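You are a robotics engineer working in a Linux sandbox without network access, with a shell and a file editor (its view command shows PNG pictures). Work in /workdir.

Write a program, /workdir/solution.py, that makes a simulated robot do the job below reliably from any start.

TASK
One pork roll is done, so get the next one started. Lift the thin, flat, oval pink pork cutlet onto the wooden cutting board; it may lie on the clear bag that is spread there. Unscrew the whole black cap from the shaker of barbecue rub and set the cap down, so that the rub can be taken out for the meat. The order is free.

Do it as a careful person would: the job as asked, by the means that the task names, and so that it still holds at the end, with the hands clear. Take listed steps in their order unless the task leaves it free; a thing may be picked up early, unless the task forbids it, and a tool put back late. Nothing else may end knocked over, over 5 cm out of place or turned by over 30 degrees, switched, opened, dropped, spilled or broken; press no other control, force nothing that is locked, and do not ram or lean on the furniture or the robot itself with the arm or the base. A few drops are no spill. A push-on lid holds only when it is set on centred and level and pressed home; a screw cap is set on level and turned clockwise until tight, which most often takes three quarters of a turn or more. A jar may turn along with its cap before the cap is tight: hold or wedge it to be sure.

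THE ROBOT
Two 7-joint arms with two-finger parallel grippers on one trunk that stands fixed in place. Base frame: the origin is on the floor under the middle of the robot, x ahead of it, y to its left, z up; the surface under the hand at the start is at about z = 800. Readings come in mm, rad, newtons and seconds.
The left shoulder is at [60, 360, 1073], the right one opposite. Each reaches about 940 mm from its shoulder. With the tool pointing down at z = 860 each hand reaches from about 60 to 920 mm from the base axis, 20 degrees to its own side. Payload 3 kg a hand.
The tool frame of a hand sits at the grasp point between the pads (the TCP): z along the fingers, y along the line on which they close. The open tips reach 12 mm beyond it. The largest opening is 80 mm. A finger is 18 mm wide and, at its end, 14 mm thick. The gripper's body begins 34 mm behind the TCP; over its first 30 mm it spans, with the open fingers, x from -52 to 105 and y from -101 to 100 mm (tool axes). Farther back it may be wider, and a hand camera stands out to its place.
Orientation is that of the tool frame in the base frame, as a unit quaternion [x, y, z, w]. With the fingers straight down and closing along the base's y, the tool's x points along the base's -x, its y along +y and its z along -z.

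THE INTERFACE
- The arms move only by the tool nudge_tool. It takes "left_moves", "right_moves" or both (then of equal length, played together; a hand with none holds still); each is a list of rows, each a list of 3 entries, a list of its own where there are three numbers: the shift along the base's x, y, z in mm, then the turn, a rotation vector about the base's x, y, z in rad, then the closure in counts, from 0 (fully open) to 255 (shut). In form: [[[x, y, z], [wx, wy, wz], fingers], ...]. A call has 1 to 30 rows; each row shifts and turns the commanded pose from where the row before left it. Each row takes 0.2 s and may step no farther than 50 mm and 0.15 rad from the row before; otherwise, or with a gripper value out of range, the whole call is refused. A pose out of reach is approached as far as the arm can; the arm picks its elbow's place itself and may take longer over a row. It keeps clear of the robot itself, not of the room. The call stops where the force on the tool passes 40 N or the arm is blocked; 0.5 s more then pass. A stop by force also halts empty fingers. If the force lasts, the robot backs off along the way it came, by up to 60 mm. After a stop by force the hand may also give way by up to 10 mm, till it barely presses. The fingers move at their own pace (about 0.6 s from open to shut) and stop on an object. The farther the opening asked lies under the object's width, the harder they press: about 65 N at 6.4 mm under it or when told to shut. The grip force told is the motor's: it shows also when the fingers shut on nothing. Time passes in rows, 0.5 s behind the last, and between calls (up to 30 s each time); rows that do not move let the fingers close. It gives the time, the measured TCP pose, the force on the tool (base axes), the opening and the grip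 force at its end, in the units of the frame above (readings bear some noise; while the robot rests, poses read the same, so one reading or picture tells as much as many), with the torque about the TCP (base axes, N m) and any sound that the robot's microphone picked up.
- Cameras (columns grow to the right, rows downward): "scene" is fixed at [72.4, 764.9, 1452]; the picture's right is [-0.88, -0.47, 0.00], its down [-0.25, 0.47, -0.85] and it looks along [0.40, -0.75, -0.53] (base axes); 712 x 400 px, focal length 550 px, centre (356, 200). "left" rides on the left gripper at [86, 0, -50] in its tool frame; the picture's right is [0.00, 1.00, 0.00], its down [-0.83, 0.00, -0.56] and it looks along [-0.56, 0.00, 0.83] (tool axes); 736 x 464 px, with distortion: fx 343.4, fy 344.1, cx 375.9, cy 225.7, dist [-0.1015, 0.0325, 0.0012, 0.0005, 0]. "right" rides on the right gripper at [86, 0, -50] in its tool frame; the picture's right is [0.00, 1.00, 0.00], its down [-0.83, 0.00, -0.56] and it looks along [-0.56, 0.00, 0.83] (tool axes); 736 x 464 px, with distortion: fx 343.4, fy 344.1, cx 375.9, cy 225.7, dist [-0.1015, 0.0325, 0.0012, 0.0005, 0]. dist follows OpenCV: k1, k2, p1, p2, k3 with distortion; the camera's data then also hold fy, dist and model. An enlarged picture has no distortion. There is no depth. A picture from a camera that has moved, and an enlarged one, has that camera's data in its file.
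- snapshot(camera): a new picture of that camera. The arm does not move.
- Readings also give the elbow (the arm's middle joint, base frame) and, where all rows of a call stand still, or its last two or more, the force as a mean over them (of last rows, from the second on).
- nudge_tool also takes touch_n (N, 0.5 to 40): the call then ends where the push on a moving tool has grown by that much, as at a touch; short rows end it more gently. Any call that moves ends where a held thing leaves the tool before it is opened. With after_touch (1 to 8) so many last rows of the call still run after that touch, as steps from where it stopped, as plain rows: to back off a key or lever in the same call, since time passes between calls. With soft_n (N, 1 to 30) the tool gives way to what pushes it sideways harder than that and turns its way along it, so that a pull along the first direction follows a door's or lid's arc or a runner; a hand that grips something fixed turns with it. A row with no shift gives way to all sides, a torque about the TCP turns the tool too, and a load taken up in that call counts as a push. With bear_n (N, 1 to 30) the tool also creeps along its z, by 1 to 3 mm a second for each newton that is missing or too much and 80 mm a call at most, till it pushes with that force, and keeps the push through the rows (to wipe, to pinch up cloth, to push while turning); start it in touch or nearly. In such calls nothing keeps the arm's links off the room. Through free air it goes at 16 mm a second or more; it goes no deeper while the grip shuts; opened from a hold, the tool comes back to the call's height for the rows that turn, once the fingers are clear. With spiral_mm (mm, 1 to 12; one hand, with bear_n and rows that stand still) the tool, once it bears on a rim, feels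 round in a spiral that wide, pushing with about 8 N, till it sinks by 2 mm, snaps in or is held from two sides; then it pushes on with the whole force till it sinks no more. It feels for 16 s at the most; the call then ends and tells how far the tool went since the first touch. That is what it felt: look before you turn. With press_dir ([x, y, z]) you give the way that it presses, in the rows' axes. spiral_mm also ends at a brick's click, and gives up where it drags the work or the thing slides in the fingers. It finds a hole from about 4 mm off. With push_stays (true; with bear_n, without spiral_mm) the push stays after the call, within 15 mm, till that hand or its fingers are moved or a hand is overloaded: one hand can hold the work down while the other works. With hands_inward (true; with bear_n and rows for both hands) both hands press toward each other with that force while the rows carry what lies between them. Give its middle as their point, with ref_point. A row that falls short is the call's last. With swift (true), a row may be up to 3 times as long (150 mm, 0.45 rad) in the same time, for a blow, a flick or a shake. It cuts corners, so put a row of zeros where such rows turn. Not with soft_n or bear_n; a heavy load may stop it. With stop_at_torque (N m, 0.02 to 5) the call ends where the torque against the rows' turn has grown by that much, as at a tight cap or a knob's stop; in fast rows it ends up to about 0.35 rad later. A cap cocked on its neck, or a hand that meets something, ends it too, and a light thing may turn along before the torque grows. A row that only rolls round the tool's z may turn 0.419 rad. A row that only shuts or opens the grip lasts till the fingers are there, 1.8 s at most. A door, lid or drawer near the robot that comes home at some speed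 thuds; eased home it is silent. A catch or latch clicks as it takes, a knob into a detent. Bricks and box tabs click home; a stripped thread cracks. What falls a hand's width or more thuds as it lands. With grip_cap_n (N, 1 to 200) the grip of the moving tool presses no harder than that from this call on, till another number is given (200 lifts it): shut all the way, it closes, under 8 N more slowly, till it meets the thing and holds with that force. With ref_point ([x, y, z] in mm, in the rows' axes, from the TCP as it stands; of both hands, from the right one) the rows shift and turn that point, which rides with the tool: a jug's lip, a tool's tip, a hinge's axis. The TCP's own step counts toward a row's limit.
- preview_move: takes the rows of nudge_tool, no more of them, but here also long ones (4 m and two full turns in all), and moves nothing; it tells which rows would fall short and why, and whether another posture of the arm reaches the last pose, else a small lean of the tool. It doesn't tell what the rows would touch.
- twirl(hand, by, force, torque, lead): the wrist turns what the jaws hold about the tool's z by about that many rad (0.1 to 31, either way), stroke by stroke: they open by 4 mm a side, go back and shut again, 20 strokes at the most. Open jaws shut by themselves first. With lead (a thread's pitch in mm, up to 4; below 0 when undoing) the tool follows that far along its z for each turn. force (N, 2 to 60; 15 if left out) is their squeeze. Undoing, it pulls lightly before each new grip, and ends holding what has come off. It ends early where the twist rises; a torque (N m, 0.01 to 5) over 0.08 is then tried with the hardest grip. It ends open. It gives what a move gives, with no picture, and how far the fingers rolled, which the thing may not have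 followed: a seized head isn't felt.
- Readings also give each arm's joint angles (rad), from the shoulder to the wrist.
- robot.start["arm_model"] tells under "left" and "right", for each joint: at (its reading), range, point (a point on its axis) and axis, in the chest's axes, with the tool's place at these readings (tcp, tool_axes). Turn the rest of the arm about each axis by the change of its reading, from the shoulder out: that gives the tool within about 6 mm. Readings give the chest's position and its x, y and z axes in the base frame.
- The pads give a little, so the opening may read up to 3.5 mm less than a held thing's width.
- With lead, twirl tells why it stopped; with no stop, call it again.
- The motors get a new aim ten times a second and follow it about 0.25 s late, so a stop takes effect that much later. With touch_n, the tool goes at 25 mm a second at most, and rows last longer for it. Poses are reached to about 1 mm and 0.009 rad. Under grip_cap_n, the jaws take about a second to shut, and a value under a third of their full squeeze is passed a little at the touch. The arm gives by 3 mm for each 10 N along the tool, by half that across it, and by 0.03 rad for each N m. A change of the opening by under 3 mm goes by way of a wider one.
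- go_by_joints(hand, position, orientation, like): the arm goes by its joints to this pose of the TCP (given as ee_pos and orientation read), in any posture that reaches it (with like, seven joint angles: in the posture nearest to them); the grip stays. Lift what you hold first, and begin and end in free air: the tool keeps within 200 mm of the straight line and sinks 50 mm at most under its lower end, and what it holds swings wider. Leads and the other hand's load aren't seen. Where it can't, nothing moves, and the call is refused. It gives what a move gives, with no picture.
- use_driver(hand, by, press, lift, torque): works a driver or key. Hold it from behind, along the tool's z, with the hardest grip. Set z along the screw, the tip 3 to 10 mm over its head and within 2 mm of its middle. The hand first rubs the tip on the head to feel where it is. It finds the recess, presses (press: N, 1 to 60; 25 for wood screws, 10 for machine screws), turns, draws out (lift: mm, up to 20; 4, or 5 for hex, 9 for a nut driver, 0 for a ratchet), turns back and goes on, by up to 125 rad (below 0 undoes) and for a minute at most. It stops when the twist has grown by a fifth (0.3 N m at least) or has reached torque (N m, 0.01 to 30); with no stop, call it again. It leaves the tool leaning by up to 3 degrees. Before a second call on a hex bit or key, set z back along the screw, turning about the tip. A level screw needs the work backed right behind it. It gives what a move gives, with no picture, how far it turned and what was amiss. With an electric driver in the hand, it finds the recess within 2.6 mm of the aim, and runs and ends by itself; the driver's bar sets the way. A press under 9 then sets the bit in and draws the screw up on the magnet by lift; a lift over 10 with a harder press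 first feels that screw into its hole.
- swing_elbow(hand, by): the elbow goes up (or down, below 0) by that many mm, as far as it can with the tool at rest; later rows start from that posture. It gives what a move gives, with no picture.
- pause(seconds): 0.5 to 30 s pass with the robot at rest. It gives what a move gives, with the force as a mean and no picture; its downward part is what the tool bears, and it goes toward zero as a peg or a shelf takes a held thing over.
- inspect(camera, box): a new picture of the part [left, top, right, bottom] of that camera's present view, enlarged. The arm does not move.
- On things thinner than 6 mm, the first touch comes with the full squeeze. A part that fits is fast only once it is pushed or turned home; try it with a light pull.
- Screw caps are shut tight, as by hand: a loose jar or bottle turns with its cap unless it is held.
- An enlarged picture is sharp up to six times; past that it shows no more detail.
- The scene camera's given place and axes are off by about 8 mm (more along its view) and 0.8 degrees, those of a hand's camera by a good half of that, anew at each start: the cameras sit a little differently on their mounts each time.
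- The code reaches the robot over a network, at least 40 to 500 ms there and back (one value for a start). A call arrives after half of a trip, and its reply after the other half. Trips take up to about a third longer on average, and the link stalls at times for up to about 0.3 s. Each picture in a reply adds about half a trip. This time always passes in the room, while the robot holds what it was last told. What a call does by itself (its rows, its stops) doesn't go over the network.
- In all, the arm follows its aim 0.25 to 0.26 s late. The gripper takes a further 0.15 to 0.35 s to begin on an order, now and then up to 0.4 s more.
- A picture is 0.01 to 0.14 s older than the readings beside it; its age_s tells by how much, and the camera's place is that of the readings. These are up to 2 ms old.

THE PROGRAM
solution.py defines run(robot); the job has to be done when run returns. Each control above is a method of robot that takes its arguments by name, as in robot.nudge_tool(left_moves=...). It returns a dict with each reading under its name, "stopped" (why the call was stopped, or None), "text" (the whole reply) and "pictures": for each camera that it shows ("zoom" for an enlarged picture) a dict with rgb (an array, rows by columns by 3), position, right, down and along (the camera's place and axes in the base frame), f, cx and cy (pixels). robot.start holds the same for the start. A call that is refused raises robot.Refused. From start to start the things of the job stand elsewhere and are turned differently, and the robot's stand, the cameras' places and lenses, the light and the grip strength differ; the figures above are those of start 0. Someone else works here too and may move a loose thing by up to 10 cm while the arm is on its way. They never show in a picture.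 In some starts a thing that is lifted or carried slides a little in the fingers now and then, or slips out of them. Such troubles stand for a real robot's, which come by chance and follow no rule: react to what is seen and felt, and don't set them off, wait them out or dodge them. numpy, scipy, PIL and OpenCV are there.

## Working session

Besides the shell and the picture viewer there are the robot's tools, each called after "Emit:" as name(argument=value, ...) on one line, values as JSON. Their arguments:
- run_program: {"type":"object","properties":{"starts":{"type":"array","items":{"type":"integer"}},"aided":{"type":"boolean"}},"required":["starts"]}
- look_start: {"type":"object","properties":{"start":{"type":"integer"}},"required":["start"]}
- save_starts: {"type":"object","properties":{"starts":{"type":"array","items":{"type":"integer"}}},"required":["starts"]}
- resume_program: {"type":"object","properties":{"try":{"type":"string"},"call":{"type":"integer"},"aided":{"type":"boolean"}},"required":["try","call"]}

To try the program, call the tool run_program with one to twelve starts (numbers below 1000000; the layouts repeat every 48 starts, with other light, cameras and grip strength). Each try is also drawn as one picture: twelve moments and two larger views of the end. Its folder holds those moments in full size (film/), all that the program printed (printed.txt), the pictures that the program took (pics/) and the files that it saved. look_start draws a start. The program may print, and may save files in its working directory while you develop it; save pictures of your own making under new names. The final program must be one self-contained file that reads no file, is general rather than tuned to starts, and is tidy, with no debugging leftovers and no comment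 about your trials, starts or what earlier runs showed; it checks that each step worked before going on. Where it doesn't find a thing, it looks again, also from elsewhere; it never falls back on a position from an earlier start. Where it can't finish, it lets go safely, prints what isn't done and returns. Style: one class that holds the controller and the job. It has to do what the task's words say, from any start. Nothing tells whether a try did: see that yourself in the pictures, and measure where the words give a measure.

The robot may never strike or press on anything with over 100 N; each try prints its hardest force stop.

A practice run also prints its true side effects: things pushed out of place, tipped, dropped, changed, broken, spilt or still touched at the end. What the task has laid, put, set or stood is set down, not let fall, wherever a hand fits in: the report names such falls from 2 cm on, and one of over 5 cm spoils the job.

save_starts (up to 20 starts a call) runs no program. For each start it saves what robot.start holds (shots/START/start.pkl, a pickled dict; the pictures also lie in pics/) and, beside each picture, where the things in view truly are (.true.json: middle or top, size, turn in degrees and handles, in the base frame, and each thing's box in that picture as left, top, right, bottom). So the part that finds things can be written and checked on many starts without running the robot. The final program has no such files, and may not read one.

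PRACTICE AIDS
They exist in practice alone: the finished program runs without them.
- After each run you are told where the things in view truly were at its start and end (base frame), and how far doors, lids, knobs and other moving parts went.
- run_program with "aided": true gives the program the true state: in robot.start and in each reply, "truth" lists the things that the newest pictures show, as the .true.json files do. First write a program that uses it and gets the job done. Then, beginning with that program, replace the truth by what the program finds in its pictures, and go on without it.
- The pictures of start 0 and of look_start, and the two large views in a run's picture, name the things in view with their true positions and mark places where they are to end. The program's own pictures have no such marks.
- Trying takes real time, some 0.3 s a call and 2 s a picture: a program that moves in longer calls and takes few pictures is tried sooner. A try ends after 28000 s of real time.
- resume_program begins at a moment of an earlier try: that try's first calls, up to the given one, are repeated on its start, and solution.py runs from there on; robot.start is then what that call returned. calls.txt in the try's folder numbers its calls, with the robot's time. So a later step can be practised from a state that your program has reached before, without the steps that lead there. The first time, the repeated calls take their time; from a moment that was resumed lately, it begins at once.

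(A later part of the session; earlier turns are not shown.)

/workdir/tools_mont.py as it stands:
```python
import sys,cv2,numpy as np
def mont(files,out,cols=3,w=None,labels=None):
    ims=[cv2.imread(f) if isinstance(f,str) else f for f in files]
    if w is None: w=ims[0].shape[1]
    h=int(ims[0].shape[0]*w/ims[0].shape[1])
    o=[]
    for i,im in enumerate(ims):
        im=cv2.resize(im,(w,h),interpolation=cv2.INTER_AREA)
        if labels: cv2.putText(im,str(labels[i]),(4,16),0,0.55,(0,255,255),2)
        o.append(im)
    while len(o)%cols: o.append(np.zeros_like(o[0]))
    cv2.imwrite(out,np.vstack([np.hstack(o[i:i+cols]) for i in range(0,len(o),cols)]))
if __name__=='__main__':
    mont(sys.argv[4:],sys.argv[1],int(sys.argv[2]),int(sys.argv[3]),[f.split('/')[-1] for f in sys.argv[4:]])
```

Emit:
run_program(starts=[32,33,34,35,36,37,38,39,40,41,42,43])

```text
start 32: the program ran to its end; ended at 225 s after 126 calls; force stops 0; side effects: none; picture: runs/027_start32/film.png
truly, at the start (base frame, mm): pounded pork cutlet middle [499.0, 204.0, 804.0]; cutting board top [940.0, 287.0, 820.0], turned -90.0 degrees; barbecue rub shaker middle [366.0, -57.0, 865.0], turned 38.0 degrees; sauce flip lid middle [759.0, -80.0, 991.0], turned to -0.0 degrees (shut 0.0, open 150.0); barbecue sauce bottle middle [760.0, -80.0, 893.0], turned -90.0 degrees; shaker flap middle [372.0, -55.0, 947.0], turned to 62.0 degrees (shut 0.0, open 130.0); button middle [605.0, -30.0, 817.0], slid to -0.0 (shut 0.0, open 2.0); probe thermometer middle [605.0, -115.0, 808.0], turned -90.0 degrees; black sifter cap middle [366.0, -57.0, 925.0], turned 38.0 degrees; pastry brush middle [675.0, -160.0, 806.0], turned -90.0 degrees; steel sauce bowl middle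 [790.0, -185.0, 826.0], turned -90.0 degrees; slab of sliced bacon middle [704.0, 474.0, 826.0]; bacon wrapper middle [696.0, 498.0, 818.0]; tongs middle [618.0, -386.0, 815.0], turned -90.0 degrees; bacon-wrapped pork roll middle [730.0, -392.0, 826.0]; ham slice middle [837.0, -337.0, 803.0]
truly, at the end (base frame, mm): pounded pork cutlet middle [790.0, 316.0, 824.0]; cutting board top [940.0, 287.0, 820.0], turned -90.0 degrees; barbecue rub shaker middle [367.0, -57.0, 865.0], turned 39.0 degrees
truly, parts that move: sauce flip lid turns from 0 (shut) to 150 (open) degrees: -0 at the start, -0 to -0 on the way, -0 at the end; shaker flap turns from 0 (shut) to 130 (open) degrees: 62 at the start, 61.8 to 62 on the way, 61.8 at the end; button slides from 0 (shut) to 2 (open) mm: -0 at the start, -0 to -0 on the way, -0 at the end
Done: laying the cutlet on the board.
Done: taking the cap off.

start 33: the program ran to its end; ended at 243 s after 130 calls; force stops 0; side effects: none; picture: runs/027_start33/film.png
truly, at the start (base frame, mm): pounded pork cutlet middle [499.0, 304.0, 804.0]; cutting board top [940.0, 387.0, 820.0], turned -90.0 degrees; barbecue rub shaker middle [379.0, 310.0, 865.0], turned 62.0 degrees; shaker flap middle [384.0, 315.0, 947.0], turned to 62.0 degrees (shut 0.0, open 130.0); black sifter cap middle [379.0, 310.0, 925.0], turned 62.0 degrees; button middle [605.0, 70.0, 817.0], slid to -0.0 (shut 0.0, open 2.0); probe thermometer middle [605.0, -15.0, 808.0], turned -90.0 degrees; sauce flip lid middle [759.0, 20.0, 991.0], turned to -0.0 degrees (shut 0.0, open 150.0); barbecue sauce bottle middle [760.0, 20.0, 893.0], turned -90.0 degrees; pastry brush middle [675.0, -60.0, 806.0], turned -90.0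 degrees; bacon wrapper middle [696.0, 598.0, 818.0]; slab of sliced bacon middle [704.0, 574.0, 826.0]
truly, at the end (base frame, mm): pounded pork cutlet middle [775.0, 360.0, 824.0]; cutting board top [940.0, 387.0, 820.0], turned -90.0 degrees; barbecue rub shaker middle [379.0, 311.0, 865.0], turned 65.0 degrees; shaker flap middle [435.0, 490.0, 834.0], turned to 61.8 degrees (shut 0.0, open 130.0); black sifter cap middle [429.0, 494.0, 811.0], turned -14.0 degrees
truly, parts that move: shaker flap turns from 0 (shut) to 130 (open) degrees: 62 at the start, 61.8 to 62 on the way, 61.8 at the end; button slides from 0 (shut) to 2 (open) mm: -0 at the start, -0 to -0 on the way, -0 at the end; sauce flip lid turns from 0 (shut) to 150 (open) degrees: -0 at the start, -0 to -0 on the way, -0 at the end
Done: laying the cutlet on the board.
Done: taking the cap off.

start 34: the program ran to its end; ended at 216 s after 125 calls; force stops 0; side effects: none; picture: runs/027_start34/film.png
truly, at the start (base frame, mm): pounded pork cutlet middle [499.0, 304.0, 804.0]; cutting board top [940.0, 387.0, 820.0], turned -90.0 degrees; barbecue rub shaker middle [534.0, 123.0, 865.0], turned -118.0 degrees; sauce flip lid middle [759.0, 20.0, 991.0], turned to -0.0 degrees (shut 0.0, open 150.0); shaker flap middle [529.0, 118.0, 947.0], turned to 62.0 degrees (shut 0.0, open 130.0); black sifter cap middle [534.0, 123.0, 925.0], turned -118.0 degrees; barbecue sauce bottle middle [760.0, 20.0, 893.0], turned -90.0 degrees; button middle [605.0, 70.0, 817.0], slid to -0.0 (shut 0.0, open 2.0); probe thermometer middle [605.0, -15.0, 808.0], turned -90.0 degrees; pastry brush middle [675.0, -60.0, 806.0], turned -90.0 degrees; steel sauce bowl middle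 [790.0, -85.0, 826.0], turned -90.0 degrees; tongs middle [618.0, -286.0, 815.0], turned -90.0 degrees; slab of sliced bacon middle [704.0, 574.0, 826.0]; bacon-wrapped pork roll middle [730.0, -292.0, 826.0]; bacon wrapper middle [696.0, 598.0, 818.0]; ham slice middle [837.0, -237.0, 803.0]
truly, at the end (base frame, mm): pounded pork cutlet middle [773.0, 320.0, 824.0]; cutting board top [940.0, 387.0, 820.0], turned -90.0 degrees; barbecue rub shaker middle [532.0, 123.0, 865.0], turned -119.0 degrees
truly, parts that move: sauce flip lid turns from 0 (shut) to 150 (open) degrees: -0 at the start, -0 to -0 on the way, -0 at the end; shaker flap turns from 0 (shut) to 130 (open) degrees: 62 at the start, 61.9 to 62 on the way, 61.9 at the end; button slides from 0 (shut) to 2 (open) mm: -0 at the start, -0 to -0 on the way, -0 at the end
Done: laying the cutlet on the board.
Done: taking the cap off.

start 35: the program ran to its end; ended at 267 s after 126 calls; force stops 0; side effects: none; picture: runs/027_start35/film.png
truly, at the start (base frame, mm): pounded pork cutlet middle [499.0, 304.0, 804.0]; cutting board top [940.0, 387.0, 820.0], turned -90.0 degrees; barbecue rub shaker middle [381.0, 123.0, 865.0], turned -67.0 degrees; sauce flip lid middle [759.0, 20.0, 991.0], turned to -0.0 degrees (shut 0.0, open 150.0); barbecue sauce bottle middle [760.0, 20.0, 893.0], turned -90.0 degrees; shaker flap middle [382.0, 116.0, 947.0], turned to 62.0 degrees (shut 0.0, open 130.0); black sifter cap middle [381.0, 123.0, 925.0], turned -67.0 degrees; button middle [605.0, 70.0, 817.0], slid to -0.0 (shut 0.0, open 2.0); probe thermometer middle [605.0, -15.0, 808.0], turned -90.0 degrees; pastry brush middle [675.0, -60.0, 806.0], turned -90.0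 degrees; steel sauce bowl middle [790.0, -85.0, 826.0], turned -90.0 degrees; slab of sliced bacon middle [704.0, 574.0, 826.0]; bacon wrapper middle [696.0, 598.0, 818.0]; tongs middle [618.0, -286.0, 815.0], turned -90.0 degrees
truly, at the end (base frame, mm): pounded pork cutlet middle [778.0, 361.0, 824.0]; cutting board top [940.0, 387.0, 820.0], turned -90.0 degrees; barbecue rub shaker middle [380.0, 120.0, 865.0], turned -60.0 degrees
truly, parts that move: sauce flip lid turns from 0 (shut) to 150 (open) degrees: -0 at the start, -0 to -0 on the way, -0 at the end; shaker flap turns from 0 (shut) to 130 (open) degrees: 62 at the start, 61.8 to 62 on the way, 61.8 at the end; button slides from 0 (shut) to 2 (open) mm: -0 at the start, -0 to -0 on the way, -0 at the end
Done: laying the cutlet on the board.
Done: taking the cap off.

start 36: the program ran to its end; ended at 220 s after 126 calls; force stops 0; side effects: none; picture: runs/027_start36/film.png
truly, at the start (base frame, mm): pounded pork cutlet middle [449.0, 454.0, 804.0]; cutting board top [890.0, 537.0, 820.0], turned -90.0 degrees; barbecue rub shaker middle [372.0, 66.0, 865.0], turned -106.0 degrees; sauce flip lid middle [709.0, 170.0, 991.0], turned to -0.0 degrees (shut 0.0, open 150.0); barbecue sauce bottle middle [710.0, 170.0, 893.0], turned -90.0 degrees; pastry brush middle [625.0, 90.0, 806.0], turned -90.0 degrees; steel sauce bowl middle [740.0, 65.0, 826.0], turned -90.0 degrees; shaker flap middle [368.0, 60.0, 947.0], turned to 62.0 degrees (shut 0.0, open 130.0); bacon-wrapped pork roll middle [680.0, -142.0, 826.0]; black sifter cap middle [372.0, 66.0, 925.0], turned -106.0 degrees; tongs middle [568.0, -136.0, 815.0], turned -90.0 degrees; probe thermometer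 middle [555.0, 135.0, 808.0], turned -90.0 degrees; ham slice middle [787.0, -87.0, 803.0]; button middle [555.0, 220.0, 817.0], slid to -0.0 (shut 0.0, open 2.0); white prep tray middle [785.0, -140.0, 808.0], turned -90.0 degrees; Swiss cheese slice middle [787.0, -195.0, 803.0]
truly, at the end (base frame, mm): pounded pork cutlet middle [729.0, 464.0, 824.0]; cutting board top [890.0, 537.0, 820.0], turned -90.0 degrees; barbecue rub shaker middle [371.0, 66.0, 865.0], turned -106.0 degrees; smoker lid middle [649.0, -561.0, 872.0], turned to -0.0 degrees (shut 0.0, open 102.0)
truly, parts that move: sauce flip lid turns from 0 (shut) to 150 (open) degrees: -0 at the start, -0 to -0 on the way, -0 at the end; shaker flap turns from 0 (shut) to 130 (open) degrees: 62 at the start, 61.9 to 62 on the way, 61.9 at the end; button slides from 0 (shut) to 2 (open) mm: -0 at the start, -0 to -0 on the way, -0 at the end; smoker lid turns from 0 (shut) to 102 (open) degrees: -0 at the start, -0 to -0 on the way, -0 at the end
Done: laying the cutlet on the board.
Done: taking the cap off.

start 37: the program ran to its end; ended at 232 s after 128 calls; force stops 0; side effects: none; picture: runs/027_start37/film.png
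truly, at the start (base frame, mm): pounded pork cutlet middle [399.0, 104.0, 804.0]; cutting board top [840.0, 187.0, 820.0], turned -90.0 degrees; barbecue rub shaker middle [424.0, -23.0, 865.0], turned 147.0 degrees; sauce flip lid middle [659.0, -180.0, 991.0], turned to -0.0 degrees (shut 0.0, open 150.0); shaker flap middle [420.0, -18.0, 947.0], turned to 62.0 degrees (shut 0.0, open 130.0); barbecue sauce bottle middle [660.0, -180.0, 893.0], turned -90.0 degrees; black sifter cap middle [424.0, -23.0, 925.0], turned 147.0 degrees; slab of sliced bacon middle [604.0, 374.0, 826.0]; bacon wrapper middle [596.0, 398.0, 818.0]; button middle [505.0, -130.0, 817.0], slid to -0.0 (shut 0.0, open 2.0); probe thermometer middle [505.0, -215.0, 808.0], turned -90.0 degrees; pastry brush middle [575.0, -260.0, 806.0], turned -90.0 degrees; clear zip bag middle [716.0, 187.0, 820.0]; steel sauce bowl middle [690.0, -285.0, 826.0], turned -90.0 degrees
truly, at the end (base frame, mm): pounded pork cutlet middle [675.0, 230.0, 824.0]; cutting board top [840.0, 187.0, 820.0], turned -90.0 degrees; barbecue rub shaker middle [423.0, -22.0, 865.0], turned 149.0 degrees; tongs middle [518.0, -486.0, 815.0], turned -90.0 degrees
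truly, parts that move: sauce flip lid turns from 0 (shut) to 150 (open) degrees: -0 at the start, -0 to -0 on the way, -0 at the end; shaker flap turns from 0 (shut) to 130 (open) degrees: 62 at the start, 61.8 to 62 on the way, 61.8 at the end; button slides from 0 (shut) to 2 (open) mm: -0 at the start, -0 to -0 on the way, -0 at the end
Done: laying the cutlet on the board.
Done: taking the cap off.

start 38: the program ran to its end; ended at 208 s after 124 calls; force stops 0; side effects: none; picture: runs/027_start38/film.png
truly, at the start (base frame, mm): pounded pork cutlet middle [399.0, 104.0, 804.0]; cutting board top [840.0, 187.0, 820.0], turned -90.0 degrees; barbecue rub shaker middle [317.0, -156.0, 865.0], turned 150.0 degrees; sauce flip lid middle [659.0, -180.0, 991.0], turned to -0.0 degrees (shut 0.0, open 150.0); barbecue sauce bottle middle [660.0, -180.0, 893.0], turned -90.0 degrees; steel sauce bowl middle [690.0, -285.0, 826.0], turned -90.0 degrees; pastry brush middle [575.0, -260.0, 806.0], turned -90.0 degrees; probe thermometer middle [505.0, -215.0, 808.0], turned -90.0 degrees; button middle [505.0, -130.0, 817.0], slid to -0.0 (shut 0.0, open 2.0); slab of sliced bacon middle [604.0, 374.0, 826.0]; bacon wrapper middle [596.0, 398.0, 818.0]; bacon-wrapped pork roll middle [630.0, -492.0, 826.0]; ham slice middle [737.0, -437.0, 803.0]; shaker flap middle [313.0, -151.0, 947.0], turned to 62.0 degrees (shut 0.0, open 130.0); clear zip bag middle [716.0, 187.0, 820.0]; black sifter cap middle [317.0, -156.0, 925.0], turned 150.0 degrees
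truly, at the end (base frame, mm): pounded pork cutlet middle [687.0, 222.0, 824.0]; cutting board top [840.0, 187.0, 820.0], turned -90.0 degrees; barbecue rub shaker middle [315.0, -155.0, 865.0], turned 149.0 degrees; tongs middle [518.0, -486.0, 815.0], turned -90.0 degrees
truly, parts that move: sauce flip lid turns from 0 (shut) to 150 (open) degrees: -0 at the start, -0 to -0 on the way, -0 at the end; button slides from 0 (shut) to 2 (open) mm: -0 at the start, -0 to -0 on the way, -0 at the end; shaker flap turns from 0 (shut) to 130 (open) degrees: 62 at the start, 61.9 to 62 on the way, 61.9 at the end
Done: laying the cutlet on the board.
Done: taking the cap off.

start 39: the program ran to its end; ended at 222 s after 123 calls; force stops 0; side effects: none; picture: runs/027_start39/film.png
truly, at the start (base frame, mm): pounded pork cutlet middle [449.0, -246.0, 804.0]; cutting board top [890.0, -163.0, 820.0], turned -90.0 degrees; barbecue rub shaker middle [423.0, -470.0, 865.0], turned 1.0 degrees; shaker flap middle [429.0, -472.0, 947.0], turned to 62.0 degrees (shut 0.0, open 130.0); black sifter cap middle [423.0, -470.0, 925.0], turned 1.0 degrees; sauce flip lid middle [709.0, -530.0, 991.0], turned to -0.0 degrees (shut 0.0, open 150.0); button middle [555.0, -480.0, 817.0], slid to -0.0 (shut 0.0, open 2.0); probe thermometer middle [555.0, -565.0, 808.0], turned -90.0 degrees; barbecue sauce bottle middle [710.0, -530.0, 893.0], turned -90.0 degrees; slab of sliced bacon middle [654.0, 24.0, 826.0]; bacon wrapper middle [646.0, 48.0, 818.0]; pastry brush middle [625.0, -610.0, 806.0], turned -90.0 degrees; clear zip bag middle [766.0, -163.0, 820.0]; steel sauce bowl middle [740.0, -635.0, 826.0], turned -90.0 degrees
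truly, at the end (base frame, mm): pounded pork cutlet middle [700.0, -242.0, 824.0]; cutting board top [890.0, -163.0, 820.0], turned -90.0 degrees; barbecue rub shaker middle [423.0, -470.0, 865.0], turned 1.0 degrees; sauce flip lid middle [709.0, -530.0, 991.0], turned to -0.0 degrees (shut 0.0, open 150.0); shaker flap middle [418.0, -693.0, 834.0], turned to 61.9 degrees (shut 0.0, open 130.0); button middle [555.0, -480.0, 817.0], slid to -0.0 (shut 0.0, open 2.0); probe thermometer middle [555.0, -565.0, 808.0], turned -90.0 degrees; black sifter cap middle [423.0, -689.0, 811.0], turned -123.0 degrees; barbecue sauce bottle middle [710.0, -530.0, 893.0], turned -90.0 degrees
truly, parts that move: shaker flap turns from 0 (shut) to 130 (open) degrees: 62 at the start, 61.9 to 62 on the way, 61.9 at the end; sauce flip lid turns from 0 (shut) to 150 (open) degrees: -0 at the start, -0 to -0 on the way, -0 at the end; button slides from 0 (shut) to 2 (open) mm: -0 at the start, -0 to -0 on the way, -0 at the end; kettle lid vent turns from 0 (shut) to 45 (open) degrees: 45 at the start, 45 to 45 on the way, 45 at the end
Done: laying the cutlet on the board.
Done: taking the cap off.

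start 40: the program ran to its end; ended at 234 s after 131 calls; force stops 0; side effects: none; picture: runs/027_start40/film.png
truly, at the start (base frame, mm): pounded pork cutlet middle [449.0, 454.0, 804.0]; cutting board top [890.0, 537.0, 820.0], turned -90.0 degrees; barbecue rub shaker middle [389.0, 113.0, 865.0], turned 89.0 degrees; shaker flap middle [391.0, 119.0, 947.0], turned to 62.0 degrees (shut 0.0, open 130.0); black sifter cap middle [389.0, 113.0, 925.0], turned 89.0 degrees; sauce flip lid middle [709.0, 170.0, 991.0], turned to -0.0 degrees (shut 0.0, open 150.0); probe thermometer middle [555.0, 135.0, 808.0], turned -90.0 degrees; button middle [555.0, 220.0, 817.0], slid to -0.0 (shut 0.0, open 2.0); pastry brush middle [625.0, 90.0, 806.0], turned -90.0 degrees; tongs middle [568.0, -136.0, 815.0], turned -90.0 degrees; barbecue sauce bottle middle [710.0, 170.0, 893.0], turned -90.0 degrees; steel sauce bowl middle [740.0, 65.0, 826.0], turned -90.0 degrees; bacon-wrapped pork roll middle [680.0, -142.0, 826.0]
truly, at the end (base frame, mm): pounded pork cutlet middle [727.0, 454.0, 824.0]; cutting board top [890.0, 537.0, 820.0], turned -90.0 degrees; barbecue rub shaker middle [389.0, 113.0, 865.0], turned 90.0 degrees; smoker lid middle [649.0, -561.0, 872.0], turned to -0.0 degrees (shut 0.0, open 102.0)
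truly, parts that move: shaker flap turns from 0 (shut) to 130 (open) degrees: 62 at the start, 61.9 to 62 on the way, 61.9 at the end; sauce flip lid turns from 0 (shut) to 150 (open) degrees: -0 at the start, -0 to -0 on the way, -0 at the end; button slides from 0 (shut) to 2 (open) mm: -0 at the start, -0 to -0 on the way, -0 at the end; smoker lid turns from 0 (shut) to 102 (open) degrees: -0 at the start, -0 to -0 on the way, -0 at the end
Done: laying the cutlet on the board.
Done: taking the cap off.

start 41: the program ran to its end; ended at 212 s after 129 calls; force stops 0; side effects: none; picture: runs/027_start41/film.png
truly, at the start (base frame, mm): pounded pork cutlet middle [399.0, 404.0, 804.0]; cutting board top [840.0, 487.0, 820.0], turned -90.0 degrees; barbecue rub shaker middle [407.0, 285.0, 865.0], turned 124.0 degrees; shaker flap middle [405.0, 291.0, 947.0], turned to 62.0 degrees (shut 0.0, open 130.0); black sifter cap middle [407.0, 285.0, 925.0], turned 124.0 degrees; sauce flip lid middle [659.0, 120.0, 991.0], turned to -0.0 degrees (shut 0.0, open 150.0); probe thermometer middle [505.0, 85.0, 808.0], turned -90.0 degrees; button middle [505.0, 170.0, 817.0], slid to -0.0 (shut 0.0, open 2.0); slab of sliced bacon middle [604.0, 674.0, 826.0]; barbecue sauce bottle middle [660.0, 120.0, 893.0], turned -90.0 degrees; pastry brush middle [575.0, 40.0, 806.0], turned -90.0 degrees; bacon wrapper middle [596.0, 698.0, 818.0]; tongs middle [518.0, -186.0, 815.0], turned -90.0 degrees
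truly, at the end (base frame, mm): pounded pork cutlet middle [679.0, 408.0, 824.0]; cutting board top [840.0, 487.0, 820.0], turned -90.0 degrees; barbecue rub shaker middle [406.0, 286.0, 865.0], turned 129.0 degrees; shaker flap middle [410.0, 454.0, 834.0], turned to 61.9 degrees (shut 0.0, open 130.0); smoker lid middle [599.0, -611.0, 872.0], turned to -0.0 degrees (shut 0.0, open 102.0); black sifter cap middle [406.0, 448.0, 811.0], turned 78.0 degrees
truly, parts that move: shaker flap turns from 0 (shut) to 130 (open) degrees: 62 at the start, 61.9 to 62 on the way, 61.9 at the end; sauce flip lid turns from 0 (shut) to 150 (open) degrees: -0 at the start, -0 to -0 on the way, -0 at the end; button slides from 0 (shut) to 2 (open) mm: -0 at the start, -0 to -0 on the way, -0 at the end; smoker lid turns from 0 (shut) to 102 (open) degrees: -0 at the start, -0 to -0 on the way, -0 at the end
Done: laying the cutlet on the board.
Done: taking the cap off.

start 42: the program ran to its end; ended at 239 s after 134 calls; force stops 0; side effects: none; picture: runs/027_start42/film.png
truly, at the start (base frame, mm): pounded pork cutlet middle [399.0, 204.0, 804.0]; cutting board top [840.0, 287.0, 820.0], turned -90.0 degrees; barbecue rub shaker middle [244.0, 86.0, 865.0], turned -136.0 degrees; shaker flap middle [238.0, 83.0, 947.0], turned to 62.0 degrees (shut 0.0, open 130.0); black sifter cap middle [244.0, 86.0, 925.0], turned -136.0 degrees; slab of sliced bacon middle [604.0, 474.0, 826.0]; bacon wrapper middle [596.0, 498.0, 818.0]; sauce flip lid middle [659.0, -80.0, 991.0], turned to -0.0 degrees (shut 0.0, open 150.0); button middle [505.0, -30.0, 817.0], slid to -0.0 (shut 0.0, open 2.0); probe thermometer middle [505.0, -115.0,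 808.0], turned -90.0 degrees; barbecue sauce bottle middle [660.0, -80.0, 893.0], turned -90.0 degrees; pastry brush middle [575.0, -160.0, 806.0], turned -90.0 degrees
truly, at the end (base frame, mm): pounded pork cutlet middle [685.0, 319.0, 824.0]; cutting board top [840.0, 287.0, 820.0], turned -90.0 degrees; barbecue rub shaker middle [244.0, 85.0, 865.0], turned -136.0 degrees; slab of sliced bacon middle [604.0, 474.0, 826.0]; bacon wrapper middle [596.0, 498.0, 818.0]; tongs middle [518.0, -386.0, 815.0], turned -90.0 degrees
truly, parts that move: shaker flap turns from 0 (shut) to 130 (open) degrees: 62 at the start, 61.8 to 62 on the way, 61.8 at the end; sauce flip lid turns from 0 (shut) to 150 (open) degrees: -0 at the start, -0 to -0 on the way, -0 at the end; button slides from 0 (shut) to 2 (open) mm: -0 at the start, -0 to -0 on the way, -0 at the end
Done: laying the cutlet on the board.
Done: taking the cap off.

start 43: the program ran to its end; ended at 218 s after 125 calls; force stops 0; side effects: none; picture: runs/027_start43/film.png
truly, at the start (base frame, mm): pounded pork cutlet middle [499.0, 254.0, 804.0]; cutting board top [940.0, 337.0, 820.0], turned -90.0 degrees; barbecue rub shaker middle [433.0, -29.0, 865.0], turned 167.0 degrees; sauce flip lid middle [759.0, -30.0, 991.0], turned to -0.0 degrees (shut 0.0, open 150.0); shaker flap middle [427.0, -26.0, 947.0], turned to 62.0 degrees (shut 0.0, open 130.0); black sifter cap middle [433.0, -29.0, 925.0], turned 167.0 degrees; barbecue sauce bottle middle [760.0, -30.0, 893.0], turned -90.0 degrees; pastry brush middle [675.0, -110.0, 806.0], turned -90.0 degrees; probe thermometer middle [605.0, -65.0, 808.0], turned -90.0 degrees; button middle [605.0, 20.0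, 817.0], slid to -0.0 (shut 0.0, open 2.0); steel sauce bowl middle [790.0, -135.0, 826.0], turned -90.0 degrees; slab of sliced bacon middle [704.0, 524.0, 826.0]; tongs middle [618.0, -336.0, 815.0], turned -90.0 degrees; bacon wrapper middle [696.0, 548.0, 818.0]; bacon-wrapped pork roll middle [730.0, -342.0, 826.0]; ham slice middle [837.0, -287.0, 803.0]
truly, at the end (base frame, mm): pounded pork cutlet middle [786.0, 362.0, 824.0]; cutting board top [940.0, 337.0, 820.0], turned -90.0 degrees; barbecue rub shaker middle [432.0, -29.0, 865.0], turned 166.0 degrees
truly, parts that move: sauce flip lid turns from 0 (shut) to 150 (open) degrees: -0 at the start, -0 to -0 on the way, -0 at the end; shaker flap turns from 0 (shut) to 130 (open) degrees: 62 at the start, 61.9 to 62 on the way, 61.9 at the end; button slides from 0 (shut) to 2 (open) mm: -0 at the start, -0 to -0 on the way, -0 at the end; mustard flip lid turns from 0 (shut) to 150 (open) degrees: -0 at the start, -0 to -0 on the way, -0 at the end
Done: laying the cutlet on the board.
Done: taking the cap off.
```

```bash
cd /workdir; python3 tools_mont.py v/a.png 3 640 $(for n in 32 33 34 35 36 37 38 39 40 41 42 43; do ls runs/027_start$n/film/11_*.png; done); grep -il "thud\|left the tool\|blocked" runs/027_*/calls.txt; head -5 runs/027_start39/calls.txt | cut -c1-200
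```

```text
1 1.9 s nudge_tool
2 3.9 s nudge_tool
3 4.1 s snapshot
4 4.4 s snapshot
5 6.3 s nudge_tool
```

View /workdir/v/a.png

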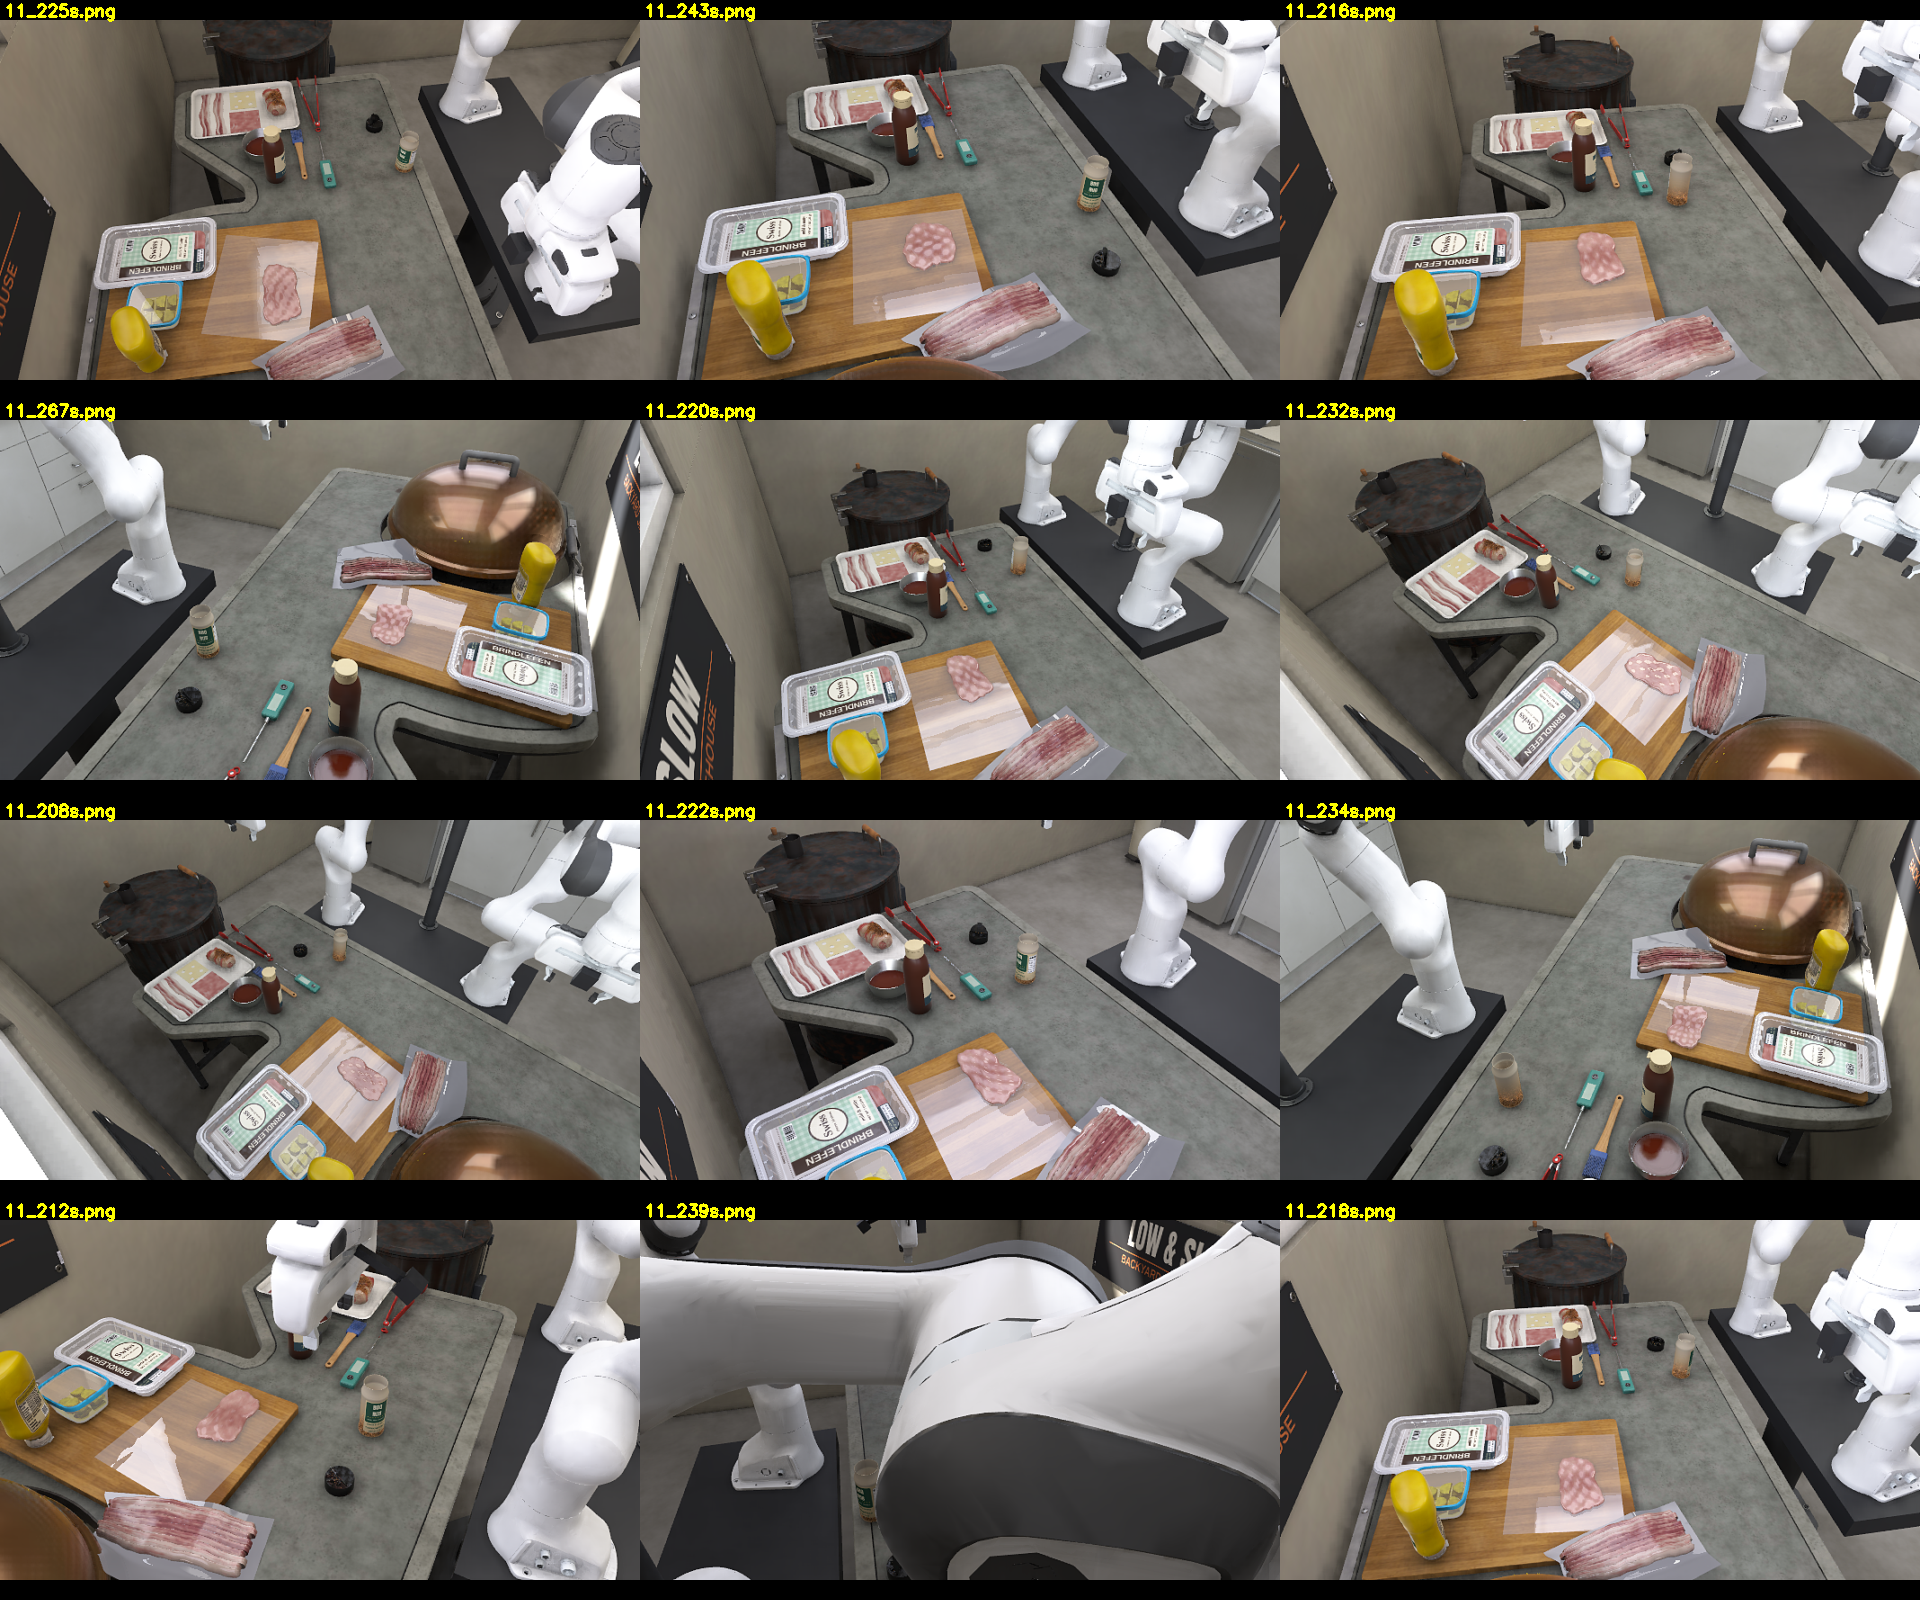

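```bash
cd /workdir; ls runs/027_start42/pics/*.png | tail -22 | xargs -n1 basename | tr '\n' ' '; python3 tools_mont.py v/a.png 3 600 $(ls runs/027_start42/pics/*.png | grep -v /000_ | sed -n '10p;25,40p' | (head -1; tail -0); ls runs/027_start42/pics/*.png | tail -2)
```

```text
025_left.png 041_left.png 046_left.png 047_right.png 052_left.png 053_right.png 058_left.png 059_right.png 064_left.png 065_right.png 071_left.png 072_right.png 079_right.png 082_right.png 084_right.png 086_right.png 089_right.png 091_right.png 093_right.png 096_right.png 151_right.png 153_right.png 
```

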